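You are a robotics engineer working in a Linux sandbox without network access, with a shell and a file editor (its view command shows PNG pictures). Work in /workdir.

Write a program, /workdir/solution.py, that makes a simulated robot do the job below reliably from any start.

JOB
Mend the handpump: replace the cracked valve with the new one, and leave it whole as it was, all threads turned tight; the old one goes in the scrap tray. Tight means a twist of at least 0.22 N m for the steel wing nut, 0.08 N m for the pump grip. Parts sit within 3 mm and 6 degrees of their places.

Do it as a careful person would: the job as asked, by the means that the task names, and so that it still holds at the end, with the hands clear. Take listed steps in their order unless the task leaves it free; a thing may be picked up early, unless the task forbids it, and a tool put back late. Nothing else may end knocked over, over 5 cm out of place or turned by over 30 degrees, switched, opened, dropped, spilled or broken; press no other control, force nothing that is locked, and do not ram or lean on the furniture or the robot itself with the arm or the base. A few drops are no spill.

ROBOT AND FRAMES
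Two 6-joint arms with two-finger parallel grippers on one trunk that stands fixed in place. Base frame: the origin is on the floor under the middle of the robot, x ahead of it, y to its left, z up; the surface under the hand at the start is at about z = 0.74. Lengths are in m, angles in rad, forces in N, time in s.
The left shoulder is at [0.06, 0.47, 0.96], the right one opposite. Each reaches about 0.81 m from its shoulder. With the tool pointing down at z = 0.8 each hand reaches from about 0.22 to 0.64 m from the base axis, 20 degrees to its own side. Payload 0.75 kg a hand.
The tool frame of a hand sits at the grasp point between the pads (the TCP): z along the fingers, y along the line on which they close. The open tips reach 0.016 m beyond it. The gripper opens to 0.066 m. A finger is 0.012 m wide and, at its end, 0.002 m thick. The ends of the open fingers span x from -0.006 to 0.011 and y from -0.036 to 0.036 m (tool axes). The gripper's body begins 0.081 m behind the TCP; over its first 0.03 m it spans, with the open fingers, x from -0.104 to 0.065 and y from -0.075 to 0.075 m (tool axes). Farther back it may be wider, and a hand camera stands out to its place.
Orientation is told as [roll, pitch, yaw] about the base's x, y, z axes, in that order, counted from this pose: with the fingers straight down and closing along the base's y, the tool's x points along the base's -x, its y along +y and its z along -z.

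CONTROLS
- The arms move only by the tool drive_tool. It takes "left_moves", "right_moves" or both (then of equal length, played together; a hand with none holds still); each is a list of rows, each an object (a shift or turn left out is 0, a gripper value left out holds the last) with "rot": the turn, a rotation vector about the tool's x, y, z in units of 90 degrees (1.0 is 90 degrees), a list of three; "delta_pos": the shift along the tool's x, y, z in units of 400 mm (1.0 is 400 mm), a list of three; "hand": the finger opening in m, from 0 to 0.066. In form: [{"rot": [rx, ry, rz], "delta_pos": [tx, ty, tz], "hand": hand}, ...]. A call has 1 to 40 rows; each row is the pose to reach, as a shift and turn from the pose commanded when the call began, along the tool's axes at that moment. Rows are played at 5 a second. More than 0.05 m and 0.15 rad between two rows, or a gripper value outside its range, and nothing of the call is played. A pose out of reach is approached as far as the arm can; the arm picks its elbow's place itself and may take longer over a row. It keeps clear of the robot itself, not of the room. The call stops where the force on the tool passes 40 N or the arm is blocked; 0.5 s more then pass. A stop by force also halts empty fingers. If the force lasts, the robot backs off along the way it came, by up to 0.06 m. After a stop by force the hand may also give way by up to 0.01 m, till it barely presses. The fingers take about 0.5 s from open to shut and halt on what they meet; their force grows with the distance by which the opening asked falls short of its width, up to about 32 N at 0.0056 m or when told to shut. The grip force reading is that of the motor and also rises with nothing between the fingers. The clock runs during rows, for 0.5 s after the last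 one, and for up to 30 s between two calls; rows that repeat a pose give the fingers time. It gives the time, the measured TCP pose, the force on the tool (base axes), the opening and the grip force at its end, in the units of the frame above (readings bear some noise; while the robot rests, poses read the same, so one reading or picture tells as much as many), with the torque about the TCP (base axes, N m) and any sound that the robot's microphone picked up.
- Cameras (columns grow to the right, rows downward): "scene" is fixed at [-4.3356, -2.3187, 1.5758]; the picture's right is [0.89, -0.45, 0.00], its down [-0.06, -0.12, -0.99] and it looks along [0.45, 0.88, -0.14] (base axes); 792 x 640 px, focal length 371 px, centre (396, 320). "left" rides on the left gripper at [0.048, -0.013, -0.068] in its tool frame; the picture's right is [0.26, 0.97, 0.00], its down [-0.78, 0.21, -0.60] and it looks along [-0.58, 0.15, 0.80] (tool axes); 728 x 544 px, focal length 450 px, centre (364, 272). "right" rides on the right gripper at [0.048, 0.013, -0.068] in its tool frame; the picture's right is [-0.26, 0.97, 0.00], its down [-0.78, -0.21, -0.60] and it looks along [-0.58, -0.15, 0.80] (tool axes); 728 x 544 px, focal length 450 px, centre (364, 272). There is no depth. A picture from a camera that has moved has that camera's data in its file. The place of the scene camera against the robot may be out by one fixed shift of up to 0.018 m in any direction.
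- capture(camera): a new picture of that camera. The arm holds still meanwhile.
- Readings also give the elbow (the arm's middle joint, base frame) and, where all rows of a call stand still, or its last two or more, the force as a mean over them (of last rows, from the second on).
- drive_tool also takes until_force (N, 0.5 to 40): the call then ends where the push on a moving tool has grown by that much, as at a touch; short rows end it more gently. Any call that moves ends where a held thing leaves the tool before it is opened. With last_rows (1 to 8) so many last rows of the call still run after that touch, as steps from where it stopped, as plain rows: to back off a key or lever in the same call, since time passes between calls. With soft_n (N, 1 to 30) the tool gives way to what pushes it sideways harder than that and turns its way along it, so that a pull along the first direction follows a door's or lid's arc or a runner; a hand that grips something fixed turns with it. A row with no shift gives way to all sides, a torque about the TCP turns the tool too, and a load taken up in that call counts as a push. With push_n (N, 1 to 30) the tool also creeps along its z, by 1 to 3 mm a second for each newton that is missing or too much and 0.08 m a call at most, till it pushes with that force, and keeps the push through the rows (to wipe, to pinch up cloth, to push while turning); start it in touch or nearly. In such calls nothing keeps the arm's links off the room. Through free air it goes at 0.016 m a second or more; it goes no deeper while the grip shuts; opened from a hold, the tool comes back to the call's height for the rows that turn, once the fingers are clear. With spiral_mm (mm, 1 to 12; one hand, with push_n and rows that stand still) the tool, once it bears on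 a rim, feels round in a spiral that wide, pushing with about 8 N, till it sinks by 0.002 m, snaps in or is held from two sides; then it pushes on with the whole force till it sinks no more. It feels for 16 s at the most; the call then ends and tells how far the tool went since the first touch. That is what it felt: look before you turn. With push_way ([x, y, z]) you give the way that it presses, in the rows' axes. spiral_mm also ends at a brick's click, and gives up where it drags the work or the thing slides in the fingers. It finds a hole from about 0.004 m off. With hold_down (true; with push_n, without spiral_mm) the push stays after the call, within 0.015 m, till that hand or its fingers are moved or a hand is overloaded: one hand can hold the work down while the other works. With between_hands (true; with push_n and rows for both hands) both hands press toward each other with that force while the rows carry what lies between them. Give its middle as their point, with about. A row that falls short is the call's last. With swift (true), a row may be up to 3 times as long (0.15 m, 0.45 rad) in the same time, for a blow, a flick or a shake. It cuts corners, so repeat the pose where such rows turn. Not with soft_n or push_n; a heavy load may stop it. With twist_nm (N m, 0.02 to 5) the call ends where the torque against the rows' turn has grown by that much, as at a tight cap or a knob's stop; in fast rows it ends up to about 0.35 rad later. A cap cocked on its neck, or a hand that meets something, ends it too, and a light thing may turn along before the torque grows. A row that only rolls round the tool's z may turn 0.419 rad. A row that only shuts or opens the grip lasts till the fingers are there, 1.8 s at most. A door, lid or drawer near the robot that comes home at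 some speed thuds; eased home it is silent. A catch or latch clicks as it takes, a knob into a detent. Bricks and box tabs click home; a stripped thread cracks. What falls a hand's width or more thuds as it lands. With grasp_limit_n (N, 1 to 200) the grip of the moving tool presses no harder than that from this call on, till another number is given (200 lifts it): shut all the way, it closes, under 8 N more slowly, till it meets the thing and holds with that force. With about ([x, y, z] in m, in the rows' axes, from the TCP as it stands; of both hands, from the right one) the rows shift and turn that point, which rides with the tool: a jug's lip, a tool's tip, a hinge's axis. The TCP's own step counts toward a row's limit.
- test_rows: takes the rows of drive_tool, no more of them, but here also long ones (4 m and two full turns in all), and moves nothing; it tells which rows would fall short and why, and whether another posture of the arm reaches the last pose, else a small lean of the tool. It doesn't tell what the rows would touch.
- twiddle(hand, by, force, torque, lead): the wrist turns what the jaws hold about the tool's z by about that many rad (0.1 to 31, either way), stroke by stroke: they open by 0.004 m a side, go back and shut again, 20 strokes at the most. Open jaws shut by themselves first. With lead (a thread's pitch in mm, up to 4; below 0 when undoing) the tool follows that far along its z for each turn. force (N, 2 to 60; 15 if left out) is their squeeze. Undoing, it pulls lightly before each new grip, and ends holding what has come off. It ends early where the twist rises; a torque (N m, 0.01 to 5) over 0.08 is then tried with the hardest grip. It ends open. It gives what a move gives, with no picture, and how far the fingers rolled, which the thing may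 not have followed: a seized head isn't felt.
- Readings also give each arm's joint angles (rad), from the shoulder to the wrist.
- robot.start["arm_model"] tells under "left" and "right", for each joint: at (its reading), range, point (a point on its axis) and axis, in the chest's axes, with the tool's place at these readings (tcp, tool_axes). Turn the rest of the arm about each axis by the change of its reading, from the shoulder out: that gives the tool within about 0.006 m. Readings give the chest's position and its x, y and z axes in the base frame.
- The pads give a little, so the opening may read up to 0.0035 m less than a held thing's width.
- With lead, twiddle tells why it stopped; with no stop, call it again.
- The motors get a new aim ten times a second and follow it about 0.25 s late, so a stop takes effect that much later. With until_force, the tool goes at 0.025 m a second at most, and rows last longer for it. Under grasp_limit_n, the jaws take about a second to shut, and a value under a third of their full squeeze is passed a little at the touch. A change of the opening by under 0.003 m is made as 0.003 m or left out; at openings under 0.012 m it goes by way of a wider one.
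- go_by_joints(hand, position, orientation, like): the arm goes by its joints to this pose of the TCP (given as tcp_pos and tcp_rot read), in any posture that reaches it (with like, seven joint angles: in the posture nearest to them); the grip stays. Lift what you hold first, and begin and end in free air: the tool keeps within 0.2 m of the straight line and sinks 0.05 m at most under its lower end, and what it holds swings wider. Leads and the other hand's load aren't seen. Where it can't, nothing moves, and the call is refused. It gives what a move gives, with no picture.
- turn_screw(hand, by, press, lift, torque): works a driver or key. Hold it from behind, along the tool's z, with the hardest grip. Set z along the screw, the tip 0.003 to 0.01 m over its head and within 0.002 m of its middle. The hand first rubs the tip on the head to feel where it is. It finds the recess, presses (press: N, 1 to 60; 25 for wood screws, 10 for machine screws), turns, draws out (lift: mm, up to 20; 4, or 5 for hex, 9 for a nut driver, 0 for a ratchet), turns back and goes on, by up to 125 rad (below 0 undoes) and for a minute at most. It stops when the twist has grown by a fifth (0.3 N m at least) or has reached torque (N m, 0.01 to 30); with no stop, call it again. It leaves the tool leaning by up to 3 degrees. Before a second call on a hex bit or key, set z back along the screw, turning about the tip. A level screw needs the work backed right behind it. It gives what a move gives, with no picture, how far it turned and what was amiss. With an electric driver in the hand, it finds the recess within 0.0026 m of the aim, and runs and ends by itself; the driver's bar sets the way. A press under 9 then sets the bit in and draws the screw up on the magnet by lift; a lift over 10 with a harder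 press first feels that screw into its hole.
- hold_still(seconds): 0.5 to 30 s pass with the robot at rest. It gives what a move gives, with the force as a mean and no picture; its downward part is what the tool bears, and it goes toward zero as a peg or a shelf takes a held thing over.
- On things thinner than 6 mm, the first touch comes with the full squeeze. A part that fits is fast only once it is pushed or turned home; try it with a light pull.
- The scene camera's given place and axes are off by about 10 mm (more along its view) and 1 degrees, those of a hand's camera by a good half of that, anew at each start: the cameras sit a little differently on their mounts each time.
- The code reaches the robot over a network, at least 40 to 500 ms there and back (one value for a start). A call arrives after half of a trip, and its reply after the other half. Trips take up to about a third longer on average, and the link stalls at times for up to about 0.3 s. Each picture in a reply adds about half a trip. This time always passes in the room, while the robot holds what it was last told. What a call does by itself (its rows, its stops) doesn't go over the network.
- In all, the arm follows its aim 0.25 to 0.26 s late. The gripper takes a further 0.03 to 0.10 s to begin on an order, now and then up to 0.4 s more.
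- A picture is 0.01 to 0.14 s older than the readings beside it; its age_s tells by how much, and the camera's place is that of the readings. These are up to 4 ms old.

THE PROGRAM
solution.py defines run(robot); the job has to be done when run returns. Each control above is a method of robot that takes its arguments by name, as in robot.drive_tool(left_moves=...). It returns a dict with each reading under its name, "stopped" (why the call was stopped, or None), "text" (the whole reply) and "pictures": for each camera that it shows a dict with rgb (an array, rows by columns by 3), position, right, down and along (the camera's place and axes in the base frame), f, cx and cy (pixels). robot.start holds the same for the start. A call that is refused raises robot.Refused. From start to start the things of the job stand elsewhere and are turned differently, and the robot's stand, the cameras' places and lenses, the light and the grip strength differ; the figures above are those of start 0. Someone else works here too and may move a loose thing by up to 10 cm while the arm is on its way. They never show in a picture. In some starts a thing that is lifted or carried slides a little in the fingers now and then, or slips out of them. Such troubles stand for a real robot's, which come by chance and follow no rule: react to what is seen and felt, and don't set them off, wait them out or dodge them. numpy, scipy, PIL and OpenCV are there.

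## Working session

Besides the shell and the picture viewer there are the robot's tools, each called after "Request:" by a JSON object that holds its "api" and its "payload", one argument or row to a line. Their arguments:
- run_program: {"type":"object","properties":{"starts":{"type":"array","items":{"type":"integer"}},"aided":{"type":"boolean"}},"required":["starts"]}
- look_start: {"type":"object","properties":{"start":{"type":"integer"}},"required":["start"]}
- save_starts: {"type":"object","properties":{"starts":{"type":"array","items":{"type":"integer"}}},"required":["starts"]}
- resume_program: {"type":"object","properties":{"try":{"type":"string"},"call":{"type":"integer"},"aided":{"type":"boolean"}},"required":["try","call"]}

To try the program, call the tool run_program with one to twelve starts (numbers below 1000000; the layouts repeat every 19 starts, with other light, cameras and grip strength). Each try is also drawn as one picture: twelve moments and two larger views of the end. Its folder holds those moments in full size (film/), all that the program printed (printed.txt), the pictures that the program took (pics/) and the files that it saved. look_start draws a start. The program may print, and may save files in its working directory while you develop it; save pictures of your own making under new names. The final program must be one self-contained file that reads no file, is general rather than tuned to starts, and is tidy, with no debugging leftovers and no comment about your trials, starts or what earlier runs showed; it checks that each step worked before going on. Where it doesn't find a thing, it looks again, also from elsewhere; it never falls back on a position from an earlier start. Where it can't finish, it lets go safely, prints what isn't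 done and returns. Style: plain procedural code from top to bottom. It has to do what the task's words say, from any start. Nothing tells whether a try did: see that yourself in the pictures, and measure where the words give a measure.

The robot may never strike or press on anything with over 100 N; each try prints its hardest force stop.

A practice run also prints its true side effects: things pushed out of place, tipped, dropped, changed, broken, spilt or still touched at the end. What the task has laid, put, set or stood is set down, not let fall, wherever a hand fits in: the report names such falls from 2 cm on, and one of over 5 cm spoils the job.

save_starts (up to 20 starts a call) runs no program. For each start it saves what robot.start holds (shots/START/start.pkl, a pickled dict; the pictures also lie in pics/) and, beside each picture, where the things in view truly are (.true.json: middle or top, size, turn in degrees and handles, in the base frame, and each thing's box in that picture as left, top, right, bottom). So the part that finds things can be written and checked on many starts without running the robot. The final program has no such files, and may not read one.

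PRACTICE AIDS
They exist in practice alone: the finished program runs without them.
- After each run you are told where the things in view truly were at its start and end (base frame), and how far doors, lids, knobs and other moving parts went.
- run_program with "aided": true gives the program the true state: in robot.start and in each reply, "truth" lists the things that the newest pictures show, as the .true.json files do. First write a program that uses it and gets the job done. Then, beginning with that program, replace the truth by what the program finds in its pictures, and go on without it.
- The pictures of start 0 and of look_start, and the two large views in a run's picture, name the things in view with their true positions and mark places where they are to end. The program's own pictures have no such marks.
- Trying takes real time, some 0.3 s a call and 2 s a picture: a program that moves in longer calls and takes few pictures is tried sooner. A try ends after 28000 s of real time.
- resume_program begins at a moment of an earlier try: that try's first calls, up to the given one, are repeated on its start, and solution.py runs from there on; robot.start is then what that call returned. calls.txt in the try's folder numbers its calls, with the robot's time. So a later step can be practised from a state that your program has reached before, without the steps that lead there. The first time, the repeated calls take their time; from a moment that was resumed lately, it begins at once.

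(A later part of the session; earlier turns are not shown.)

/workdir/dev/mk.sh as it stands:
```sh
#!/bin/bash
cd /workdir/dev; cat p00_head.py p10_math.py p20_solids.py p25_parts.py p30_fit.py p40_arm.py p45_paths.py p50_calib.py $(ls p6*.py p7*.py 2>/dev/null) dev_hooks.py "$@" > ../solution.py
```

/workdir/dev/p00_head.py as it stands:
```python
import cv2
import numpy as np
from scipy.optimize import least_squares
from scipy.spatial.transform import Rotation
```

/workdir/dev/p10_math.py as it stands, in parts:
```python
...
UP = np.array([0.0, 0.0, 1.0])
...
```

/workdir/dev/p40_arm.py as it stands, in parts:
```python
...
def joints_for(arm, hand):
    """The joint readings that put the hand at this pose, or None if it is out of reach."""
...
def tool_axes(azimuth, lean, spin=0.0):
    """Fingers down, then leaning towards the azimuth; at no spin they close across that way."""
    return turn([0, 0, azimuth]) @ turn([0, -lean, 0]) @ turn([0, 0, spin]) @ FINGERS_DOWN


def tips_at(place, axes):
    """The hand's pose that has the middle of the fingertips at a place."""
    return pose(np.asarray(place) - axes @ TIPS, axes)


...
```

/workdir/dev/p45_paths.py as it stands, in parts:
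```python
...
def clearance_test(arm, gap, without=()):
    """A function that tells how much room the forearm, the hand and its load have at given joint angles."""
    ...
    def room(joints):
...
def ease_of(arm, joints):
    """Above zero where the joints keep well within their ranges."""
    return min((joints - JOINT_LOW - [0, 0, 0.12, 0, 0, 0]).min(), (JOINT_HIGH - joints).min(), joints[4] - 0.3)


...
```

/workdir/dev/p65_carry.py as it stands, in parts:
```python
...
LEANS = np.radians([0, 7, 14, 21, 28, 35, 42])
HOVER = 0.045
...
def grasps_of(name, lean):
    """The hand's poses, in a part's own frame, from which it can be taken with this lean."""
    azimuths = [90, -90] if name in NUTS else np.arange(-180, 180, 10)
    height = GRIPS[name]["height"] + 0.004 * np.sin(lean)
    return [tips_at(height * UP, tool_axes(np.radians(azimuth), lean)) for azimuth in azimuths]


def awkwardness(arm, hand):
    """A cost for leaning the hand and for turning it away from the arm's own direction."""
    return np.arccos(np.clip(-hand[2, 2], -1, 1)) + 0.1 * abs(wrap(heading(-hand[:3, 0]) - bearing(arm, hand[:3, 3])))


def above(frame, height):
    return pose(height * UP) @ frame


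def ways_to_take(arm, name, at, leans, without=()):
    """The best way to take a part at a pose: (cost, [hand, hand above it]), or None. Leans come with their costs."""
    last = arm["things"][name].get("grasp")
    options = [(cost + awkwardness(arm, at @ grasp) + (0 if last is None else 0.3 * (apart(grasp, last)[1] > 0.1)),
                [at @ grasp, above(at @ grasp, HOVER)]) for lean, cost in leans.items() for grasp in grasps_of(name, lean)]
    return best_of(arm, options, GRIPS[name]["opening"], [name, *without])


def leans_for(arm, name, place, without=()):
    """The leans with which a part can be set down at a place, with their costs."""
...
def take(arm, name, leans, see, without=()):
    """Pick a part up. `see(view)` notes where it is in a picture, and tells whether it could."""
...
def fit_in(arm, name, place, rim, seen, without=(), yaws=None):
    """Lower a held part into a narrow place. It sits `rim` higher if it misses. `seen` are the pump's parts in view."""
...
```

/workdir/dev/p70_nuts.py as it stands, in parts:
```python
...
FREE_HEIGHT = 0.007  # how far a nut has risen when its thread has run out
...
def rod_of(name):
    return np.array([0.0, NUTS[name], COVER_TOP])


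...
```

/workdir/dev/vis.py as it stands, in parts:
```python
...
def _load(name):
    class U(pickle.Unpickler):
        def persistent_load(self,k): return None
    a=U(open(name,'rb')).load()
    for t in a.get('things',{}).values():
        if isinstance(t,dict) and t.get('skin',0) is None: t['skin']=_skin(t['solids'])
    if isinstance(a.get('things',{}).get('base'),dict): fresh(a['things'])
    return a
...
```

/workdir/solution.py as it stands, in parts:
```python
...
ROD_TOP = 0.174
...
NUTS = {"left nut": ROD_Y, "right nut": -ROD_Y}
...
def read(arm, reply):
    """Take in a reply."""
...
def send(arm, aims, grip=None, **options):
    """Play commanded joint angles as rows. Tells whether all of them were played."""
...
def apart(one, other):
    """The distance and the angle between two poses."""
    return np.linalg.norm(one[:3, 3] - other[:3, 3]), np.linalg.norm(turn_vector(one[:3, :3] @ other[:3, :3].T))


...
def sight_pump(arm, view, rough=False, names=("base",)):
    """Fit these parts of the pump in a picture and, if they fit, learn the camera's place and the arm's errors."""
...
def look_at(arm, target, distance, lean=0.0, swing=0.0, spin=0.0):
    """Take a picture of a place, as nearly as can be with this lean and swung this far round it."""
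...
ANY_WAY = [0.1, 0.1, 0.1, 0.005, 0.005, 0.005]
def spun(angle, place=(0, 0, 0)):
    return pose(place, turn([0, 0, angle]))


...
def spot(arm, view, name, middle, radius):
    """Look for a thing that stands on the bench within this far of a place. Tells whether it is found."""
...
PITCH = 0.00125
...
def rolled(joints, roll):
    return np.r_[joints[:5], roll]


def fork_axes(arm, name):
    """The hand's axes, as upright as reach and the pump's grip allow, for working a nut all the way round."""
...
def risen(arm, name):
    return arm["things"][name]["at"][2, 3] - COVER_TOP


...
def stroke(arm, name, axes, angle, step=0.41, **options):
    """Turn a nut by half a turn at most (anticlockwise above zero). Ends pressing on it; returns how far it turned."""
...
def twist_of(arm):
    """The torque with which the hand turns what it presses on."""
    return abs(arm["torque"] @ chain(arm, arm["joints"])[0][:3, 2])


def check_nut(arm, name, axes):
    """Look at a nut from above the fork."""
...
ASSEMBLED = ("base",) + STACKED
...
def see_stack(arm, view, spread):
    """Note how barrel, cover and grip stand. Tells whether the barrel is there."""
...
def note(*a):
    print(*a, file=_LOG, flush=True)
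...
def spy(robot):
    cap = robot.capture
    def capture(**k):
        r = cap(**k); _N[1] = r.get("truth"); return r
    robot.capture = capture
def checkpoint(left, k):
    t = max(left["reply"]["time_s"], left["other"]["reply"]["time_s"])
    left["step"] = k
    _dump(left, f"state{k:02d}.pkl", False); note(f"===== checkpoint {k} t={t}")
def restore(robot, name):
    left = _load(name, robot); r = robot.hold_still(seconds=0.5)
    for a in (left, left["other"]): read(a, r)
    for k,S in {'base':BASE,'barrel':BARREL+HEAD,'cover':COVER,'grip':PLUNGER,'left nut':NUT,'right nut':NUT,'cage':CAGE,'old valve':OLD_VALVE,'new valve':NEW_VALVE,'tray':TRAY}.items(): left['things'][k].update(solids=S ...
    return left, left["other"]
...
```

```bash
cd /workdir/runs/023_start4; grep -v "TRUTH.*\(valve\|tray\|barrel\|plunger\|grip\|0.37, 0.316\)" log.txt | cut -c1-200
```

```text
   . l t=630.9 n=27 p=[-87.76  18.33 290.  ] gap=66.0 F=[ 0.1  0.3 -1.8] T=[ 0.    0.02 -0.01] lag=[ 0.37 -1.12 -1.07 -0.23 -0.01  0.45]  
picture 1 left t=630.9
      TRUTH spout head [0.467, 0.3, 0.875] yaw -90.0 tilt 0 [0.858, 0.893]
      TRUTH pump cover [0.49, 0.3, 0.903] yaw -90.0 tilt 0 [0.893, 0.914]
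      TRUTH steel wing nut [0.359, 0.399, 0.751] yaw 0.0 tilt 0 [0.74, 0.762]
sight 0.8 280 off [ 1.99 -0.79  0.75] 0.34
refit barrel 0.89 168 0.14 [-0.71 -0.21  0.33] yaw -0.0 moved [-4.43 -0.97  0.33] [ 0.06  0.55 -0.13]
refit cover 0.91 138 0.1 [ 0.18 -1.09 -0.32] yaw 0.0 moved [ 0.95 -0.05 -0.25] [ 0.11 -0.11  0.12]
refit grip 0.9 192 0.21 [ 0.26 -1.2  -0.58] yaw 2.1 moved [ 0.02 -1.13 -0.24] [ 0.02  0.03 -0.04]
   . l t=638.2 n=13 p=[-130.71   98.19   65.87] gap=30.0 F=[0.4 0.3 1. ] T=[ 0.02  0.05 -0.04] lag=[ 0.07 -0.21  0.07 -0.03 -0.42  0.32]  
picture 2 left t=638.2
      TRUTH spout head [0.467, 0.3, 0.875] yaw -90.0 tilt 0 [0.858, 0.893]
      TRUTH pump cover [0.49, 0.3, 0.903] yaw -90.0 tilt 0 [0.893, 0.914]
      TRUTH steel wing nut [0.359, 0.399, 0.751] yaw 0.0 tilt 0 [0.74, 0.762]
refit left nut 0.89 151 0.16 [-130.64   98.57   -0.43] yaw 88.9 moved [ 0.36 -0.43 -0.43] [-0.02  0.03 -1.02]
   . l t=640.5 n=5 p=[-132.25  100.45   27.23] gap=30.0 F=[-1.8  0.3  2.5] T=[0.   0.04 0.01] lag=[-0.24 -0.35 -0.04  0.47 -0.63 -0.36]  
   . l t=642.0 n=4 p=[-127.51   97.09   22.47] gap=30.0 F=[-1.6  1.9  2.1] T=[-0.01  0.08 -0.04] lag=[ 0.18 -0.01 -0.68  0.87 -0.51 -0.61]  
   . l t=643.3 n=2 p=[-125.41   96.24   22.32] gap=16.3 F=[-0.7 -0.4  1. ] T=[ 0.04  0.03 -0.01] lag=[ 0.21 -0.11 -0.68  0.56  0.22 -0.57]  
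   . l t=645.1 n=5 p=[-129.13   98.93   50.22] gap=16.3 F=[-0.5  0.  -1.3] T=[-0.02 -0.01  0.01] lag=[-0.27 -1.29 -0.64  0.37  0.08 -0.6 ]  
   . l t=648.2 n=11 p=[  4.24  58.92 208.68] gap=16.3 F=[-3.1  0.8 -1. ] T=[ 0.01 -0.09  0.03] lag=[ 0.23 -0.26 -1.22  0.14  0.21 -0.42]  
picture 3 left t=648.2
      TRUTH spout head [0.467, 0.3, 0.875] yaw -90.0 tilt 0 [0.858, 0.893]
      TRUTH pump cover [0.49, 0.3, 0.903] yaw -90.0 tilt 0 [0.893, 0.914]
      TRUTH steel wing nut [0.492, 0.359, 0.937] yaw -9.0 tilt 1 [0.926, 0.948]
      TRUTH leaflet [0.821, 0.649, 0.873] yaw -86.0 tilt 0 [0.74, 1.005]
sight 0.71 148 off [ 2.13 -1.31  0.05] 0.58
refit left nut 0.89 208 0.08 [  3.29  58.11 185.56] yaw 80.8 moved [ 3.34 -1.17 -0.38] [-0.41  0.53  0.86]
   . l t=651.2 n=4 p=[  2.77  61.06 203.92] gap=16.3 F=[ 3.8 -1.4 -0.6] T=[0.02 0.06 0.07] lag=[ 0.37 -1.87  0.34 -0.02 -0.67 -0.5 ]  
   . l t=652.8 n=4 p=[  0.18  59.12 201.02] gap=16.3 F=[ 3.7 -0.2 -0.5] T=[0.08 0.02 0.02] lag=[ 0.21 -1.35 -0.28  0.2  -0.1  -0.61]  
   . l t=654.0 n=3 p=[  0.24  60.31 197.13] gap=16.3 F=[-2.9  0.4 -0.7] T=[-0.06 -0.01  0.  ] lag=[-0.54 -0.1  -1.28  0.11  0.1  -0.34]  
   . l t=655.5 n=4 p=[  2.88  59.99 192.54] gap=16.3 F=[-0.5 -0.9  1. ] T=[ 0.03  0.04 -0.05] lag=[-0.43 -0.34 -0.08  0.15 -0.4   0.23]  
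in left nut [  1.19  59.49 169.4 ]
   . l t=656.6 n=2 p=[  2.77  59.79 192.08] gap=16.3 F=[ 4.3 -0.9  0.1] T=[-0.12  0.11  0.04] lag=[ 0.13 -1.49 -0.16 -0.16 -0.3  -0.52]  
   . l t=657.9 n=2 p=[  2.87  60.11 192.15] gap=30.4 F=[ 3.9 -0.4 -0.3] T=[-0.01  0.04  0.02] lag=[ 0.13 -1.46 -0.21 -0.04 -0.23 -0.52]  
   . l t=659.6 n=5 p=[  2.26  61.19 237.31] gap=30.4 F=[ 0.1  0.4 -1.5] T=[-0.05 -0.04  0.02] lag=[ 0.28 -1.56 -1.01  0.19 -0.11 -0.43]  
===== checkpoint 4 t=659.6
fork left nut 0.0 (np.float64(0.0), np.float64(-13.820407686044325))
   . l t=661.2 n=3 p=[ -1.26  60.38 217.  ] gap=26.4 F=[-4.   0.8 -0.9] T=[ 0.01 -0.05  0.03] lag=[-0.19 -0.11 -1.17 -0.04  0.05 -0.08]  
picture 4 left t=661.2
      TRUTH spout head [0.467, 0.3, 0.875] yaw -90.0 tilt 0 [0.858, 0.893]
      TRUTH pump cover [0.49, 0.3, 0.903] yaw -90.0 tilt 0 [0.893, 0.914]
      TRUTH steel wing nut [0.49, 0.36, 0.92] yaw -10.0 tilt 0 [0.909, 0.931]
sight 0.82 191 off [ 2.29 -0.65  0.5 ] 0.54
refit left nut 0.86 155 0.04 [  1.36  59.83 168.97] yaw 80.1 moved [ 1.36 -0.17 -0.03] [-0.06  0.15  0.1 ]
   . l t=665.8 n=11 p=[ -1.73  59.59 193.29] gap=24.9 F=[-2.   1.1  1.2] T=[0.   0.   0.05] lag=[ 0.06 -0.33 -0.4   0.16 -0.26 -0.89]  
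stroke left nut -113.0 height 6.577353349890468 twist 0.049852536521292866 True
   . l t=671.3 n=24 p=[ -2.06  59.9  191.13] gap=25.0 F=[-1.6  2.4  1.3] T=[0.01 0.   0.08] lag=[ 0.13 -0.5  -0.49  0.4  -0.21 -1.1 ]  
stroke left nut -179.0 height 5.954850310644091 twist 0.07986819803061741 True
   . l t=676.8 n=24 p=[ -2.31  59.64 191.24] gap=25.0 F=[-1.7  1.1  1.4] T=[-0.02  0.02  0.07] lag=[ 0.14 -0.37 -0.54  0.3  -0.2  -0.88]  
stroke left nut -180.0 height 5.331570076859231 twist 0.07115819124892427 True
   . l t=682.4 n=24 p=[ -1.93  59.14 190.36] gap=25.0 F=[-1.2 -0.1  2.5] T=[0.03 0.03 0.1 ] lag=[ 0.1  -0.39 -0.57  0.25 -0.01 -0.95]  
stroke left nut -179.0 height 4.7085538484292995 twist 0.10231366963369878 True
   . l t=683.7 n=3 p=[ -1.5   58.75 214.18] gap=24.6 F=[ 0.2  0.  -1.8] T=[ 0.01 -0.07 -0.07] lag=[-0.46 -1.49 -1.06  0.11 -0.05  0.5 ]  
picture 5 left t=683.7
      TRUTH spout head [0.467, 0.3, 0.875] yaw -90.0 tilt 0 [0.858, 0.893]
      TRUTH pump cover [0.49, 0.3, 0.903] yaw -90.0 tilt 0 [0.893, 0.914]
      TRUTH steel wing nut [0.49, 0.36, 0.918] yaw 57.0 tilt 0 [0.907, 0.929]
sight 0.71 228 off [ 1.93 -0.59 -0.08] 0.68
refit left nut 0.84 158 0.05 [  0.86  59.72 166.45] yaw 146.3 moved [ 0.86 -0.28 -0.25] [ 0.07  0.04 -2.86]
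   . l t=691.2 n=23 p=[ -1.58  59.42 189.58] gap=24.8 F=[-1.6  0.6  0.9] T=[-0.03  0.02  0.05] lag=[ 0.06 -0.49 -0.39  0.12 -0.19 -1.08]  
stroke left nut -179.0 height 3.833795563169425 twist 0.051202024285622226 True
   . l t=696.8 n=24 p=[ -1.91  59.74 189.38] gap=25.0 F=[-0.9  1.4  1.5] T=[0.01 0.05 0.11] lag=[ 0.19 -0.42 -0.41  0.23 -0.28 -0.68]  
stroke left nut -180.0 height 3.2098494130365998 twist 0.11379264121202527 True
   . l t=702.4 n=24 p=[ -1.51  59.14 188.45] gap=24.9 F=[-1.4  0.8  1.4] T=[0.02 0.02 0.08] lag=[ 0.17 -0.5  -0.36  0.14 -0.2  -0.89]  
stroke left nut -179.0 height 2.5866138711456212 twist 0.08153395207103577 True
   . l t=707.9 n=24 p=[ -2.15  59.52 187.15] gap=24.9 F=[-0.8  1.9  0.9] T=[0.03 0.05 0.1 ] lag=[ 0.05 -0.52 -0.46  0.13 -0.24 -0.68]  
stroke left nut -180.0 height 1.962665857565772 twist 0.1038425028878966 True
   . l t=709.4 n=3 p=[ -1.38  60.68 209.83] gap=24.6 F=[-0.2 -0.3 -2.3] T=[-0.02 -0.04 -0.02] lag=[-0.13 -1.49 -1.38 -0.08  0.29  0.6 ]  
picture 6 left t=709.4
      TRUTH spout head [0.467, 0.3, 0.875] yaw -90.0 tilt 0 [0.858, 0.893]
      TRUTH pump cover [0.49, 0.3, 0.903] yaw -90.0 tilt 0 [0.893, 0.914]
      TRUTH steel wing nut [0.49, 0.36, 0.915] yaw 57.0 tilt 0 [0.905, 0.926]
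sight 0.67 225 off [1.27 0.45 0.03] 0.46
refit left nut 0.85 152 0.03 [  0.82  60.01 163.97] yaw 146.1 moved [0.82 0.01 0.01] [ 0.01  0.2  -2.68]
   . l t=716.8 n=23 p=[ -1.65  58.93 186.83] gap=24.9 F=[-1.1  1.1  1.4] T=[0.01 0.04 0.09] lag=[ 0.03 -0.5  -0.43  0.06 -0.11 -0.88]  
stroke left nut -179.0 height 1.3490111252689996 twist 0.09296058889602046 True
   . l t=722.3 n=24 p=[ -1.56  59.4  186.65] gap=24.9 F=[-1.7  1.8  0.8] T=[0.03 0.07 0.07] lag=[ 0.18 -0.54 -0.28  0.19 -0.33 -0.68]  
stroke left nut -180.0 height 0.725057646711564 twist 0.07578747985042905 True
   . l t=723.6 n=3 p=[ -0.05  58.98 208.84] gap=24.6 F=[-0.7 -0.6 -3.2] T=[-0.01 -0.04 -0.05] lag=[-0.39 -1.72 -0.97  0.11  0.23  0.43]  
picture 7 left t=723.6
      TRUTH spout head [0.467, 0.3, 0.875] yaw -90.0 tilt 0 [0.858, 0.893]
      TRUTH pump cover [0.49, 0.3, 0.903] yaw -90.0 tilt 0 [0.893, 0.914]
      TRUTH steel wing nut [0.49, 0.36, 0.914] yaw 55.0 tilt 0 [0.903, 0.925]
sight 0.68 219 off [ 1.27 -0.13  0.12] 0.45
refit left nut 0.89 171 0.03 [  0.95  59.84 162.61] yaw 144.6 moved [ 0.95 -0.16 -0.11] [ 0.13  0.15 -3.17]
===== checkpoint 5 t=723.6
   . l t=729.1 n=14 p=[ -0.5   60.69 187.66] gap=24.6 F=[ 0.9 -0.5  1.6] T=[0.01 0.01 0.03] lag=[ 0.35 -0.21 -0.44 -0.1   0.06 -0.63]  
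   . l t=737.1 n=36 p=[ -0.76  56.87 187.61] gap=25.0 F=[-4.   1.3 -0.5] T=[ 0.05 -0.03  0.08] lag=[-0.07 -0.5  -0.76  0.08 -0.12 -0.23]  
stroke left nut -149.0 height 0.09561767665227067 twist 0.07726335744520585 True
   . l t=740.6 n=14 p=[  0.38  60.03 186.84] gap=24.6 F=[-0.1 -0.3  0.6] T=[ 0.03 -0.06  0.  ] lag=[ 0.29 -0.38 -0.24 -0.08  0.08 -0.61]  
   . l t=750.5 n=36 p=[  0.09  56.75 186.71] gap=25.0 F=[ 0.1 -0.2  1.7] T=[0.01 0.06 0.1 ] lag=[-0.03 -0.58 -0.71  0.02  0.07 -0.73]  
stroke left nut -149.0 height 0.0 twist 0.10487074261855832 True
   . l t=754.2 n=15 p=[  0.2   60.32 186.86] gap=24.6 F=[-0.8  1.1  0.7] T=[-0.02 -0.01  0.07] lag=[ 0.29 -0.49 -0.04 -0.02 -0.27 -0.64]  
   . l t=762.2 n=36 p=[ -1.56  59.06 187.54] gap=24.9 F=[ 1.4 -0.3 -1.1] T=[0.04 0.03 0.11] lag=[ 0.13 -1.45 -0.34  0.19 -0.27 -0.35]  
stroke left nut -149.0 height 0.0 twist 0.11220332049985336 True
   . l t=765.7 n=14 p=[ -0.62  59.68 186.47] gap=24.6 F=[ 1.9 -0.2  0.4] T=[-0.01  0.02  0.05] lag=[ 0.35 -0.29 -0.44 -0.06  0.1  -0.77]  
   . l t=773.7 n=36 p=[  1.35  58.42 187.12] gap=24.9 F=[-0.4  0.   0. ] T=[-0.03 -0.04  0.13] lag=[ 0.06 -0.66 -0.48  0.06 -0.03 -0.85]  
stroke left nut -149.0 height 0.0 twist 0.12635207368071735 True
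   . l t=776.1 n=7 p=[ -0.9   58.17 186.02] gap=24.6 F=[-0.2 -0.5  1.3] T=[0.03 0.06 0.04] lag=[ 0.12 -0.55 -0.11  0.   -0.31 -0.42]  
   . l t=786.4 n=30 p=[ -1.01  61.3  186.08] gap=25.3 F=[1.3 0.9 1.3] T=[0.07 0.02 0.1 ] lag=[-0.21 -1.52 -0.53 -0.04  0.02 -1.09] stopped in row 30 (left hand): the torque grew by the amount asked; t
stroke left nut -122.0 height 0.0 twist 0.06232640110255772 False
   . l t=788.3 n=2 p=[ -0.88  61.44 186.18] gap=25.3 F=[ 0.5 -0.7 -0.4] T=[0.05 0.05 0.17] lag=[ 0.06 -1.07 -0.53 -0.07  0.01 -0.24]  
TWIST -164.01 -163.78 0.1736062919190727 0.0253 2.2
   . l t=789.4 n=2 p=[ -1.1   61.54 186.28] gap=25.3 F=[-1.6 -0.5 -3.3] T=[-0.05 -0.04  0.2 ] lag=[ 0.07 -1.03 -0.57 -0.07 -0.01 -0.87]  
TWIST -165.45 -164.58 0.19590460998060502 0.0253 2.2
   . l t=790.5 n=2 p=[ -0.88  61.46 186.4 ] gap=25.3 F=[ 0.9 -2.  -0.6] T=[-0.08  0.1   0.18] lag=[ 0.05 -1.03 -0.56 -0.03  0.03 -1.05]  
TWIST -166.88 -165.83 0.1878121013047193 0.0253 2.6
   . l t=791.6 n=2 p=[ -0.76  61.47 186.41] gap=25.3 F=[ 1.7 -1.1  2.8] T=[-0.02  0.09  0.18] lag=[ 0.04 -1.02 -0.57  0.    0.08 -0.59]  
TWIST -168.31 -167.72 0.18691232834845445 0.0253 2.1
   . l t=792.7 n=2 p=[ -0.92  61.63 186.39] gap=25.3 F=[-0.1 -0.9 -1.6] T=[ 0.08 -0.09  0.18] lag=[ 0.06 -1.02 -0.57 -0.02  0.02 -0.35]  
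TWIST -169.74 -169.4 0.1718046805435805 0.0253 2.3
   . l t=793.8 n=2 p=[ -0.98  61.64 186.4 ] gap=25.3 F=[ 0.4 -1.4 -2.5] T=[-0.05  0.    0.17] lag=[ 0.06 -1.02 -0.56 -0.02 -0.   -1.09]  
TWIST -171.18 -170.09 0.16942101854805136 0.0253 2.1
   . l t=794.9 n=2 p=[ -0.93  61.77 186.31] gap=25.3 F=[ 0.4 -1.   0.6] T=[ 0.04 -0.06  0.17] lag=[ 0.06 -0.99 -0.63  0.04  0.1  -0.46]  
TWIST -172.61 -172.15 0.16438977319374873 0.0253 2.8
   . l t=795.9 n=2 p=[ -0.99  61.66 186.4 ] gap=25.3 F=[-0.1 -0.6 -2.8] T=[ 0.02 -0.07  0.16] lag=[ 0.08 -1.02 -0.56 -0.05 -0.   -0.56]  
TWIST -174.04 -173.48 0.15356035955313327 0.0253 2.2
   . l t=797.1 n=2 p=[ -0.92  61.76 186.41] gap=25.3 F=[-0.7 -1.  -3.6] T=[-0.06 -0.06  0.18] lag=[ 0.06 -1.03 -0.56  0.03 -0.   -0.69]  
TWIST -175.47 -174.78 0.174448852464387 0.0253 2.8
   . l t=798.1 n=2 p=[ -0.89  61.48 186.59] gap=25.3 F=[-0.8 -0.2 -2.6] T=[-0.05  0.    0.16] lag=[-0.04 -1.   -0.56  0.17  0.02 -2.08]  
TWIST -176.91 -174.83 0.1595598493337606 0.0253 2.0
   . l t=799.3 n=2 p=[ -0.85  61.47 186.71] gap=25.3 F=[-2.   2.2 -2.7] T=[-0.05 -0.02  0.13] lag=[-0.45 -0.99 -0.55  1.14  0.02 -3.53]  
TWIST -178.34 -174.8 0.12863725511150534 0.0253 2.0
   . l t=800.3 n=2 p=[ -1.11  61.43 186.79] gap=25.2 F=[-0.8  0.8 -2.5] T=[-0.03 -0.07  0.09] lag=[-0.5  -1.   -0.52  1.22 -0.09 -4.98]  ['left hand out of reach, approached as far as the arm can: row
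TWIST -171.89 -172.18 0.04863147208028591 0.0246 0.0
   . l t=802.3 n=2 p=[ -1.35  61.22 186.89] gap=24.6 F=[ 0.1 -0.1 -0.4] T=[ 0.01 -0.04  0.04] lag=[ 0.   -1.09 -0.49 -0.06 -0.13 -0.41]  
TWIST -173.32 -172.91 0.03732036417564675 0.0246 0.1
   . l t=803.4 n=2 p=[ -0.92  61.53 186.54] gap=25.0 F=[ 0.7 -0.2 -1.7] T=[ 0.04 -0.09  0.11] lag=[-0.01 -1.09 -0.57  0.09  0.09 -0.2 ]  
TWIST -174.75 -174.55 0.10398882136484304 0.025 0.8
   . l t=804.4 n=2 p=[ -0.97  61.45 186.55] gap=25.0 F=[ 0.8  0.5 -2.4] T=[-0.04 -0.05  0.08] lag=[-0.11 -1.09 -0.58  0.29  0.08 -1.61]  
TWIST -176.18 -174.58 0.07707325023149539 0.025 1.0
   . l t=805.6 n=2 p=[ -0.95  61.42 186.7 ] gap=25.0 F=[ 0.8  0.8 -2.7] T=[-0.01 -0.05  0.16] lag=[-0.23 -1.07 -0.58  0.56  0.08 -3.03]  
TWIST -177.62 -174.59 0.15705844528200355 0.025 1.1
   . l t=806.7 n=2 p=[ -1.07  61.35 186.92] gap=25.0 F=[ 0.8  1.1 -3.1] T=[-0.02 -0.05  0.12] lag=[-0.49 -1.07 -0.55  1.15  0.01 -4.09]  
TWIST -179.05 -174.96 0.11772551763557029 0.025 1.6
   . l t=807.8 n=2 p=[ -1.08  61.27 187.06] gap=25.0 F=[-0.5  0.5 -2. ] T=[-0.03 -0.08  0.16] lag=[-0.52 -1.05 -0.55  1.17 -0.   -5.51]  ['left hand out of reach, approached as far as the arm can: row
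TWIST -171.89 -172.33 0.09144382641208822 0.0246 0.0
   . l t=809.9 n=2 p=[ -1.69  61.07 187.1 ] gap=24.8 F=[-2.3  1.3 -0.6] T=[ 0.02 -0.05  0.05] lag=[-0.   -1.1  -0.49 -0.09 -0.23 -0.26]  
TWIST -173.32 -173.06 0.04758397119809977 0.0248 0.0
   . l t=811.0 n=2 p=[ -0.83  61.32 187.26] gap=24.8 F=[1.5 0.5 0.8] T=[-0.01  0.06  0.1 ] lag=[-0.01 -1.08 -0.49  0.07 -0.01 -0.65]  
TWIST -174.75 -174.1 0.10263782785240592 0.0248 0.3
   . l t=812.0 n=2 p=[ -0.89  61.49 187.26] gap=24.9 F=[-0.7  0.6 -2.2] T=[-0.05 -0.05  0.09] lag=[-0.03 -1.08 -0.5   0.16 -0.03 -1.48]  
TWIST -176.18 -174.7 0.08815059260779619 0.0249 0.2
   . l t=813.1 n=2 p=[ -0.87  61.52 187.35] gap=25.0 F=[-0.6  1.  -1.1] T=[-0.07 -0.03  0.11] lag=[-0.13 -1.07 -0.5   0.39 -0.04 -2.94]  
TWIST -177.62 -174.67 0.10931408215542819 0.025 0.8
   . l t=814.2 n=2 p=[ -1.01  60.88 187.67] gap=24.8 F=[-1.3  0.7 -1.4] T=[-0.02 -0.04  0.07] lag=[-0.59 -1.07 -0.47  1.27 -0.11 -4.12]  
TWIST -179.05 -174.92 0.06918717841785169 0.0248 0.6
   . l t=815.3 n=2 p=[ -1.08  60.73 187.74] gap=24.9 F=[-2.1  0.6 -2.6] T=[-0.01 -0.05  0.08] lag=[-0.62 -1.05 -0.48  1.28 -0.12 -5.4 ]  
TWIST -180.48 -175.08 0.07883362576827924 0.0249 0.6
   . l t=816.4 n=2 p=[ -1.04  60.53 187.84] gap=24.9 F=[-0.2  1.8  2.3] T=[0.03 0.1  0.11] lag=[-0.91 -1.06 -0.47  1.92 -0.13 -6.86]  
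TWIST -181.91 -175.06 0.11107064986471221 0.0249 0.8
   . l t=817.5 n=2 p=[ -0.94  60.57 187.97] gap=24.9 F=[0.2 1.3 1. ] T=[0.01 0.06 0.1 ] lag=[-0.93 -1.04 -0.48  1.97 -0.09 -8.31]  ['left hand out of reach, approached as far as the arm can: row 2 (ro
TWIST -171.89 -172.39 0.031205599183314055 0.0246 0.0
   . l t=819.5 n=2 p=[ -1.43  60.37 187.93] gap=24.6 F=[-1.2 -0.2 -0.7] T=[ 0.02 -0.01  0.02] lag=[ 0.   -1.1  -0.52 -0.1  -0.16 -0.27]  
TWIST -173.32 -173.05 0.019622243392460617 0.0246 0.1
   . l t=820.6 n=2 p=[ -0.93  60.64 188.12] gap=24.8 F=[-0.7  1.2  0.2] T=[ 0.   -0.02  0.04] lag=[-0.02 -1.06 -0.54  0.07 -0.02 -0.25]  
TWIST -174.75 -174.5 0.03973220968181759 0.0248 0.1
   . l t=821.7 n=2 p=[ -0.99  60.65 188.16] gap=24.8 F=[-0.4  0.1 -0.6] T=[-0.04 -0.04  0.04] lag=[-0.09 -1.06 -0.54  0.23 -0.05 -1.51]  
TWIST -176.18 -174.67 0.04015398803680799 0.0248 0.5
   . l t=822.8 n=2 p=[ -1.03  60.71 188.38] gap=24.8 F=[-0.8  0.2 -1. ] T=[-0.06 -0.05  0.08] lag=[-0.17 -1.06 -0.5   0.43 -0.12 -2.93]  
TWIST -177.62 -174.68 0.08051328551902309 0.0248 0.4
   . l t=823.9 n=2 p=[ -1.04  60.68 188.6 ] gap=25.0 F=[-1.1  1.4 -1.5] T=[-0.04  0.01  0.08] lag=[-0.57 -1.06 -0.52  1.34 -0.16 -4.14]  
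TWIST -179.05 -174.91 0.08061602065220176 0.025 1.2
   . l t=824.9 n=2 p=[ -0.84  60.73 188.68] gap=25.0 F=[-1.3  1.5 -1.2] T=[-0.03  0.05  0.07] lag=[-0.58 -1.08 -0.46  1.41 -0.19 -5.6 ]  ['left hand out of reach, approached as far as the arm can: row
TWIST -171.89 -172.37 0.049574973111224815 0.0246 0.0
   . l t=827.0 n=2 p=[ -1.34  60.37 188.82] gap=24.6 F=[-1.7 -0.1 -0.9] T=[ 0.   -0.05  0.07] lag=[-0.03 -1.07 -0.52 -0.08 -0.14 -0.36]  
TWIST -173.32 -172.96 0.07038668206224978 0.0246 0.0
   . l t=828.0 n=2 p=[ -1.41  60.12 188.88] gap=24.8 F=[-0.6  0.2 -1.1] T=[ 0.03 -0.04  0.02] lag=[-0.01 -1.06 -0.52 -0.22 -0.14 -0.41]  
TWIST -174.75 -174.35 0.019761928821615725 0.0248 0.6
   . l t=829.1 n=2 p=[ -1.28  60.37 189.  ] gap=24.9 F=[-0.3 -0.2 -0.9] T=[-0.04 -0.06  0.14] lag=[-0.06 -1.05 -0.52 -0.02 -0.15 -1.01]  
TWIST -176.18 -175.17 0.14115830767508883 0.0249 0.9
   . l t=830.1 n=2 p=[ -1.32  60.2  189.  ] gap=24.9 F=[-0.9  0.2 -1.2] T=[-0.07 -0.05  0.08] lag=[-0.08 -1.05 -0.52 -0.01 -0.15 -2.46]  
TWIST -177.62 -175.16 0.08158451660391591 0.0249 1.3
   . l t=831.2 n=2 p=[ -1.04  60.26 189.36] gap=25.0 F=[-1.5  0.4 -0.4] T=[-0.06  0.    0.09] lag=[-0.44 -1.04 -0.52  0.87 -0.13 -3.87]  
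TWIST -179.05 -175.18 0.09120115906747468 0.025 0.9
   . l t=832.3 n=2 p=[ -1.05  60.16 189.38] gap=25.0 F=[0.2 0.3 0. ] T=[-0.07  0.04  0.1 ] lag=[-0.5  -1.04 -0.52  0.97 -0.13 -5.32]  ['left hand out of reach, approached as far as the arm can: row 2 
TWIST -171.89 -172.38 0.03191136697148477 0.0248 0.4
   . l t=834.3 n=2 p=[ -0.75  60.14 189.2 ] gap=24.8 F=[ 0.2 -0.2  0. ] T=[-0.01  0.02  0.05] lag=[ 0.02 -1.1  -0.54 -0.03  0.08 -0.24]  
TWIST -173.32 -173.08 0.049722458072808305 0.0248 0.3
   . l t=835.4 n=2 p=[ -0.93  60.29 189.36] gap=24.8 F=[ 0.3 -0.2 -0.3] T=[-0.01 -0.02  0.08] lag=[ 0.01 -1.09 -0.52  0.01 -0.01 -0.48]  
TWIST -174.75 -174.28 0.08066124721383282 0.0248 0.7
   . l t=836.7 n=3 p=[  0.74  59.48 209.54] gap=24.6 F=[ 1.  -1.  -1.1] T=[ 0.01 -0.02 -0.02] lag=[-0.3  -1.84 -0.51  0.1  -0.22  0.34]  
picture 8 left t=836.7
      TRUTH spout head [0.467, 0.3, 0.877] yaw -90.0 tilt 3 [0.856, 0.898]
      TRUTH pump cover [0.49, 0.301, 0.905] yaw -90.0 tilt 3 [0.891, 0.919]
      TRUTH steel wing nut [0.49, 0.36, 0.912] yaw 41.0 tilt 0 [0.901, 0.922]
sight 0.59 183 off [ 0.8  -2.17  0.58] 0.72
refit left nut 0.47 94 0.02 [  0.75  59.73 160.79] yaw 145.5 moved [ 0.75 -0.27 -1.21] [-0.03 -0.08 -2.14]
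likely [(0.73, array([0.  , 0.06])), (0.51, array([0.  , 0.06])), (0.44, array([0.  , 0.06])), (0.43, array([0.  , 0.06]))]
refit left nut 0.84 137 0.0 [  1.01  59.86 161.33] yaw 131.5 moved [ 0.01  0.2  -1.67] [-0.02 -0.21 -0.52]
```

```bash
cd /workdir/dev; cat > m9.py <<'E'
from vis import *
import vis,time
L=vis._load('/workdir/runs/023_start4/state05.pkl'); T=L['things']
name='right nut'; top=rod_of(name)+FREE_HEIGHT*UP
t=time.time(); ls=leans_for(L,name,top,['base','cover']); print({round(np.degrees(k)):round(v,2) for k,v in ls.items()},time.time()-t)
at=T[name]['at']; room=clearance_test(L,.03,[name])
for lean in LEANS:
  for az in (50,70,90,110,130,-50,-70,-90,-110,-130):
    g=tips_at((.0035+.004*np.sin(lean))*UP,tool_axes(np.radians(az),lean))
    js=[joints_for(L,h) for h in (at@g,above(at@g,HOVER))]
    print(round(np.degrees(lean)),az,[None if j is None else (round(room(j)*1000),round(ease_of(L,j),2)) for j in js],end=' | ')
  print()
E
python m9.py | sed 's/np.float64//g'
```

```text
{0: (0.08), 7: (0.11), 14: (0.13), 21: (0.1), 28: (0.1), 35: (0.08), 42: (0.08)} 2.2405176162719727
0 50 [(5, (0.26)), (1, (0.4))] | 0 70 [(14, (0.15)), (-9, (0.15))] | 0 90 [None, None] | 0 110 [(14, (0.17)), (7, (0.17))] | 0 130 [(9, (0.26)), (5, (0.4))] | 0 -50 [(-2, (0.27)), (-6, (0.41))] | 0 -70 [(-18, (0.27)), (-7, (0.41))] | 0 -90 [(-18, (0.27)), (-7, (0.41))] | 0 -110 [(-9, (0.27)), (4, (0.41))] | 0 -130 [(0, (0.27)), (-4, (0.41))] | 
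7 50 [(0, (0.38)), (-9, (0.4))] | 7 70 [(1, (0.1)), (-11, (0.1))] | 7 90 [None, None] | 7 110 [(3, (0.08)), (4, (0.1))] | 7 130 [(2, (0.37)), (-5, (0.39))] | 7 -50 [(0, (0.16)), (6, (0.3))] | 7 -70 [(-17, (0.12)), (-8, (0.26))] | 7 -90 [(-21, (0.1)), (-9, (0.24))] | 7 -110 [(-9, (0.1)), (6, (0.25))] | 7 -130 [(3, (0.14)), (6, (0.28))] | 
14 50 [(0, (0.3)), (-11, (0.33))] | 14 70 [(-8, (0.06)), (-10, (0.07))] | 14 90 [None, None] | 14 110 [(-15, (0.03)), (-5, (0.05))] | 14 130 [(-5, (0.27)), (-11, (0.3))] | 14 -50 [(-1, (0.08)), (10, (0.21))] | 14 -70 [(-15, (-0.03)), (6, (0.12))] | 14 -90 [(-18, (-0.09)), (5, (0.07))] | 14 -110 [(-9, (-0.06)), (7, (0.09))] | 14 -130 [(3, (0.03)), (15, (0.17))] | 
21 50 [(-4, (0.25)), (-12, (0.28))] | 21 70 [(-14, (0.04)), (-11, (0.05))] | 21 90 [None, None] | 21 110 [None, (-27, (0.02))] | 21 130 [(-11, (0.2)), (-12, (0.24))] | 21 -50 [(1, (0.06)), (14, (0.17))] | 21 -70 [None, (21, (-0.0))] | 21 -90 [None, None] | 21 -110 [None, (14, (-0.06))] | 21 -130 [(3, (-0.01)), (23, (0.09))] | 
28 50 [(-7, (0.22)), (-12, (0.24))] | 28 70 [(-9, (0.03)), (-14, (0.04))] | 28 90 [None, None] | 28 110 [None, None] | 28 130 [(-25, (0.16)), (-12, (0.19))] | 28 -50 [(6, (0.11)), (24, (0.18))] | 28 -70 [(7, (-0.04)), (30, (-0.04))] | 28 -90 [None, None] | 28 -110 [(5, (-0.08)), None] | 28 -130 [(7, (0.05)), (30, (0.09))] | 
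35 50 [(-8, (0.19)), (-12, (0.22))] | 35 70 [(-26, (0.02)), (-12, (0.03))] | 35 90 [None, None] | 35 110 [None, None] | 35 130 [(-37, (0.13)), (-20, (0.16))] | 35 -50 [(17, (0.22)), (30, (0.25))] | 35 -70 [(18, (0.13)), (30, (0.05))] | 35 -90 [None, (30, (-0.08))] | 35 -110 [None, (30, (-0.02))] | 35 -130 [(15, (0.18)), (30, (0.16))] | 
42 50 [(-8, (0.18)), (-13, (0.2))] | 42 70 [(-40, (0.01)), (-15, (0.03))] | 42 90 [None, None] | 42 110 [None, None] | 42 130 [(-40, (0.1)), (-25, (0.14))] | 42 -50 [(18, (0.23)), (30, (0.35))] | 42 -70 [(18, (0.01)), (30, (0.21))] | 42 -90 [None, None] | 42 -110 [None, (30, (0.02))] | 42 -130 [None, (30, (0.28))] | 
```

```bash
cd /workdir/dev; python - <<'E'
s=open('p65_carry.py').read()
s=s.replace("azimuths = [90, -90] if name in NUTS","azimuths = [90, -90, 70, -70, 110, -110] if name in NUTS")
s=s.replace('''    options = [(cost + awkwardness(arm, at @ grasp) + (0 if last is None else 0.3 * (apart(grasp, last)[1] > 0.1)),
''','''    options = [(cost + awkwardness(arm, at @ grasp) + (0 if last is None else 0.3 * (apart(grasp, last)[1] > 0.1))
                + (abs(grasp[1, 1]) if name in NUTS else 0),
''')
open('p65_carry.py','w').write(s)
E
cat > x6.py <<'E'
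def creep(L,name,axes,most):
    T=L['things']
    for k in range(5):
        if stroke(L,name,axes,-1.7,.06,twist_nm=.1)<-1.5: continue
        r0=L['joints'][5]; ok=False
        while L['aim'][5]>-3.0:
            send(L,[rolled(L['aim'],L['aim'][5]-.03)]*2)
            note('TWIST',name,np.degrees(L['aim'][5]).round(2),np.degrees(L['joints'][5]).round(2),round(twist_of(L),3),L['gap'],L['reply']['left_finger_force'])
            if twist_of(L)>most or 'crack' in L['reply']['text']: ok=True; break
        T[name]['at']=T[name]['at']@spun(L['joints'][5]-r0)
        if ok: break
    check_nut(L,name,axes)
def run(robot):
    spy(robot)
    L,R=restore(robot,'/workdir/runs/022_start4/state03.pkl'); T=L['things']
    view=look_at(L,.15*UP,.24,.1); sight_pump(L,view); see_stack(L,view,ANY_WAY)
    A={}
    for name in NUTS:
        top=rod_of(name)+FREE_HEIGHT*UP
        take(L,name,leans_for(L,name,top,['base','cover']),lambda view: spot(L,view,name,T[name]['at'][:3,3],.05))
        fit_in(L,name,top,ROD_TOP-top[2],ASSEMBLED,['base','cover'])
        axes=A[name]=fork_axes(L,name)
        check_nut(L,name,axes)
        for k in range(2):
            todo=min(risen(L,name)/PITCH*2*np.pi,9*np.pi)
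            while todo>.3: todo+=stroke(L,name,axes,-min(np.pi,todo))
            check_nut(L,name,axes)
    checkpoint(L,4)
    for most in (.15,.28,.45):
        for name in list(NUTS)[::-1]:
            check_nut(L,name,A[name])
            creep(L,name,A[name],most)
        checkpoint(L,int(most*100))
    creep(L,'left nut',A['left nut'],2.2)
E
./mk.sh x6.py; python -m py_compile ../solution.py; python - <<'E'
import json,glob
for s in range(19):
    seen={}
    for f in glob.glob(f'/workdir/shots/{s}/pics/*.true.json'):
        for t in json.load(open(f))['things']: seen[(t['name'],str(t.get('centre')))]=t
    print(s,[(t['name'][:9],t['centre'] if 'leaf' in t['name'] else '',t['yaw'],t.get('size') if 'leaf' in t['name'] else '') for t in seen.values() if 'centre' in t and any(k in t['name'] for k in ('leaf','wing','grip'))])
E
```

```text
0 [('steel win', '', -90.0, '')]
1 [('steel win', '', -90.0, ''), ('steel win', '', -90.0, ''), ('pump grip', '', -90.0, '')]
2 [('steel win', '', -90.0, ''), ('pump grip', '', -90.0, '')]
3 [('steel win', '', -90.0, ''), ('pump grip', '', -90.0, '')]
4 [('steel win', '', -90.0, ''), ('steel win', '', -90.0, ''), ('pump grip', '', -90.0, '')]
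5 [('steel win', '', -90.0, ''), ('steel win', '', -90.0, ''), ('pump grip', '', -90.0, '')]
6 [('steel win', '', -90.0, ''), ('steel win', '', -90.0, ''), ('pump grip', '', -90.0, '')]
7 [('steel win', '', -90.0, ''), ('steel win', '', -90.0, ''), ('pump grip', '', -90.0, '')]
8 [('steel win', '', -90.0, '')]
9 [('steel win', '', -90.0, ''), ('steel win', '', -90.0, ''), ('pump grip', '', -90.0, '')]
10 [('steel win', '', -90.0, ''), ('steel win', '', -90.0, ''), ('pump grip', '', -90.0, '')]
11 [('steel win', '', -90.0, ''), ('steel win', '', -90.0, ''), ('pump grip', '', -90.0, '')]
12 [('steel win', '', -90.0, ''), ('steel win', '', -90.0, ''), ('pump grip', '', -90.0, '')]
13 [('steel win', '', -90.0, ''), ('pump grip', '', -90.0, '')]
14 [('steel win', '', -90.0, ''), ('pump grip', '', -90.0, '')]
15 [('steel win', '', -90.0, ''), ('steel win', '', -90.0, ''), ('pump grip', '', -90.0, '')]
16 [('steel win', '', -90.0, ''), ('pump grip', '', -90.0, '')]
17 [('steel win', '', -90.0, ''), ('steel win', '', -90.0, ''), ('pump grip', '', -90.0, '')]
18 [('steel win', '', -90.0, ''), ('steel win', '', -90.0, ''), ('pump grip', '', -90.0, '')]
```

Request:
{"api": "resume_program", "payload": {
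  "try": "022_start4",
  "call": 337,
  "aided": true
}}

```text
start 4: the program crashed; ended at 749 s after 42 calls; force stops 0; side effects: lp nut1 is still touched; picture: runs/024_start4/film.png
truly, at the start (base frame, m): new valve middle [0.296, 0.049, 0.751], turned 68.0 degrees; pump barrel middle [0.49, 0.3, 0.82], turned -90.0 degrees; spout head middle [0.467, 0.3, 0.875], turned -90.0 degrees; pump cover middle [0.49, 0.3, 0.903], turned -90.0 degrees; steel wing nut middle [0.49, 0.36, 0.913], turned -90.0 degrees; steel wing nut middle [0.49, 0.24, 0.913], turned -90.0 degrees; pump grip middle [0.49, 0.3, 0.948], turned -90.0 degrees
truly, at the end (base frame, m): pump barrel middle [0.49, 0.3, 0.82], turned -92.0 degrees; spout head middle [0.467, 0.3, 0.875], turned -90.0 degrees; pump cover middle [0.49, 0.3, 0.903], turned -90.0 degrees; steel wing nut middle [0.49, 0.36, 0.913], turned 167.0 degrees; steel wing nut middle [0.37, 0.315, 0.781], turned 156.0 degrees; pump grip middle [0.489, 0.299, 0.948], turned -88.0 degrees; cracked valve middle [0.38, 0.16, 0.751], turned -78.0 degrees; scrap tray middle [0.534, 0.034, 0.755], turned 171.0 degrees; crusher crank middle [0.539, -0.512, 0.773], turned -2.0 degrees
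Traceback (most recent call last):
  File "solution.py", line 1664, in run
    fit_in(L,name,top,ROD_TOP-top[2],ASSEMBLED,['base','cover'])
    ~~~~~~^^^^^^^^^^^^^^^^^^^^^^^^^^^^^^^^^^^^^^^^^^^^^^^^^^^^^^
  File "solution.py", line 1229, in fit_in
    at = bring_over(arm, name, place, rim + 0.012, without, yaws)
  File "solution.py", line 1204, in bring_over
    go(arm, above(hands[way[2]], height), without)
    ~~^^^^^^^^^^^^^^^^^^^^^^^^^^^^^^^^^^^^^^^^^^^^
  File "solution.py", line 831, in go
    if send(arm, follow(arm, route(arm, reach_for(arm, hand), without))):
                             ~~~~~^^^^^^^^^^^^^^^^^^^^^^^^^^^^^^^^^^^^
  File "solution.py", line 824, in route
    raise Trouble(f"no free way for the {arm['side']} arm")
<run_path>.Trouble: no free way for the left arm
```

```bash
cd /workdir/runs/024_start4; grep -v "TRUTH.*\(valve\|tray\|barrel\|plunger\|grip\|0.37, 0.316\)" log.txt | cut -c1-200 | tail -32
```

```text
   . l t=713.0 n=3 p=[ -1.98  60.17 209.23] gap=25.6 F=[-0.1 -0.2 -1.5] T=[-0.01  0.   -0.06] lag=[-0.27 -1.44 -1.45  0.04  0.26  0.42]  
picture 5 left t=713.0
      TRUTH spout head [0.467, 0.3, 0.875] yaw -90.0 tilt 0 [0.858, 0.893]
      TRUTH pump cover [0.49, 0.3, 0.903] yaw -90.0 tilt 0 [0.893, 0.914]
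      TRUTH steel wing nut [0.49, 0.36, 0.915] yaw 153.0 tilt 0 [0.904, 0.925]
sight 0.78 329 off [1.79 0.01 0.26] 0.56
refit left nut 0.89 162 0.03 [  1.28  59.87 163.2 ] yaw -116.8 moved [ 1.28 -0.13 -0.14] [-0.    0.17  0.59]
   . l t=719.9 n=23 p=[ -0.57  58.4  187.17] gap=25.8 F=[1.4 0.5 2.2] T=[-0.01  0.02  0.05] lag=[ 0.06 -0.49 -0.22 -0.09 -0.08 -0.81]  
stroke left nut -180.0 height 0.5807443620274916 twist 0.051419309131529506 True
   . l t=723.0 n=12 p=[ -1.87  58.48 186.44] gap=26.0 F=[0.3 1.2 1.5] T=[0.03 0.06 0.09] lag=[ 0.11 -0.42 -0.36  0.06 -0.25 -0.56]  
stroke left nut -97.0 height 0.2452889938932955 twist 0.09490880198789012 True
   . l t=727.3 n=18 p=[ -0.72  58.44 185.71] gap=25.8 F=[1.1 0.3 1.2] T=[-0.01 -0.01  0.06] lag=[ 0.1  -0.48 -0.33 -0.2   0.04 -0.75]  
stroke left nut -70.0 height 0.0012675635538173815 twist 0.058935822659211747 True
   . l t=728.6 n=3 p=[ -0.79  60.06 209.21] gap=25.6 F=[ 0.  -0.6 -1.6] T=[-0.03 -0.07 -0.05] lag=[-0.47 -1.52 -1.06  0.21  0.06  0.21]  
picture 6 left t=728.6
      TRUTH spout head [0.467, 0.3, 0.875] yaw -90.0 tilt 0 [0.858, 0.893]
      TRUTH pump cover [0.49, 0.3, 0.903] yaw -90.0 tilt 0 [0.893, 0.914]
      TRUTH steel wing nut [0.49, 0.36, 0.913] yaw 167.0 tilt 0 [0.903, 0.924]
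sight 0.8 286 off [0.95 0.2  0.34] 0.4
refit left nut 0.88 153 0.01 [  0.87  60.01 161.98] yaw -102.9 moved [ 0.87  0.01 -0.02] [-0.17  0.13  0.31]
tight route -0.00811617882501813 (np.float64(0.009608608135261862), np.float64(0.00682050073182838))
   . l t=741.9 n=35 p=[-121.98   14.68   66.8 ] gap=29.5 F=[1.2 0.4 1.4] T=[ 0.04  0.03 -0.01] lag=[ 0.26 -0.26  0.43 -0.05 -0.65  0.08]  
picture 7 left t=741.9
      TRUTH spout head [0.467, 0.3, 0.875] yaw -90.0 tilt 0 [0.858, 0.893]
      TRUTH pump cover [0.49, 0.3, 0.903] yaw -90.0 tilt 0 [0.893, 0.914]
      TRUTH steel wing nut [0.49, 0.36, 0.913] yaw 167.0 tilt 0 [0.903, 0.924]
refit right nut 0.77 145 0.1 [-119.53   14.72   -0.06] yaw 67.7 moved [ 0.47 -1.28 -0.06] [-0.02 -0.01 -1.01]
   . l t=744.0 n=5 p=[-122.59   15.41   28.55] gap=29.5 F=[1.1 0.2 1.3] T=[0.02 0.01 0.05] lag=[ 0.34 -0.08 -0.24 -0.03  0.21 -0.18]  
   . l t=745.5 n=4 p=[-123.14   13.19   20.3 ] gap=29.5 F=[-2.9  1.6  1. ] T=[ 0.06  0.03 -0.08] lag=[ 0.16 -0.17 -0.7  -0.02 -0.32 -0.02]  
   . l t=746.8 n=2 p=[-122.76   13.21   20.24] gap=15.4 F=[-2.1  2.4  1.2] T=[-0.02  0.02 -0.05] lag=[ 0.16 -0.22 -0.62  0.06 -0.35 -0.08]  
   . l t=748.5 n=5 p=[-123.41   14.73   50.08] gap=15.4 F=[ 1.  -0.9 -2.4] T=[ 0.   -0.01  0.02] lag=[-0.4  -1.39 -0.74 -0.12 -0.12 -0.41]  
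tight route -0.013022683303824865 (np.float64(0.0040278954115408085), np.float64(0.018193671222750604))
```

```bash
cd /workdir/dev; cat x1.py | head -60
```

```text
def calib(robot):
    L=new_arm(robot,'left'); R=new_arm(robot,'right')
    travel(R,pose([.28,-.42,1.1],tool_axes(0,0)))
    Y=[t for t in robot.start['truth'] if t['name']=='pump barrel'][0]['centre'][1]
    travel(L,pose([.33,.3,1.06],tool_axes(-.3,-.25)))
    v=[look(L)]; set_grip(L,.04); v.append(look(L)); set_grip(L,OPEN)
    learn_mount(L,v)
    L['base']=pose([-.49,-Y,-.74])
    b=bearing(L,[0,0])
    for k,(az,lean,spin,d) in enumerate([(0,.1,0,.3),(.6,.1,0,.27),(.6,.75,0,.24),(-.45,.75,0,.24),(-.3,.1,0,.26),(0,.0,-1.0,.25),(0,.1,1.2,.26),(0,0,0,.25)]):
        h=watching(L,np.array([0,0,.12]),tool_axes(b+az,lean,spin),d)
        if joints_for(L,h) is None: note('skip',k); continue
        travel(L,h); sight_pump(L,look(L),BASE+STACK,rough=k<4)
    note('offsets',np.degrees(L['offsets']),L['errors'])
    return L,R
def run(robot):
    L,R=calib(robot)
    save_arm(L,'L.pkl'); save_arm(R,'R.pkl')
    b=bearing(L,[0,.06])
    for z in (.26,.23,.22):
        h=pose([0,.06,z],tool_axes(0,0)); (travel if z==.26 else glide)(L,h); note('settle',settle(L,h,.0006))
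    sight_pump(L,look(L),BASE+STACK)
```

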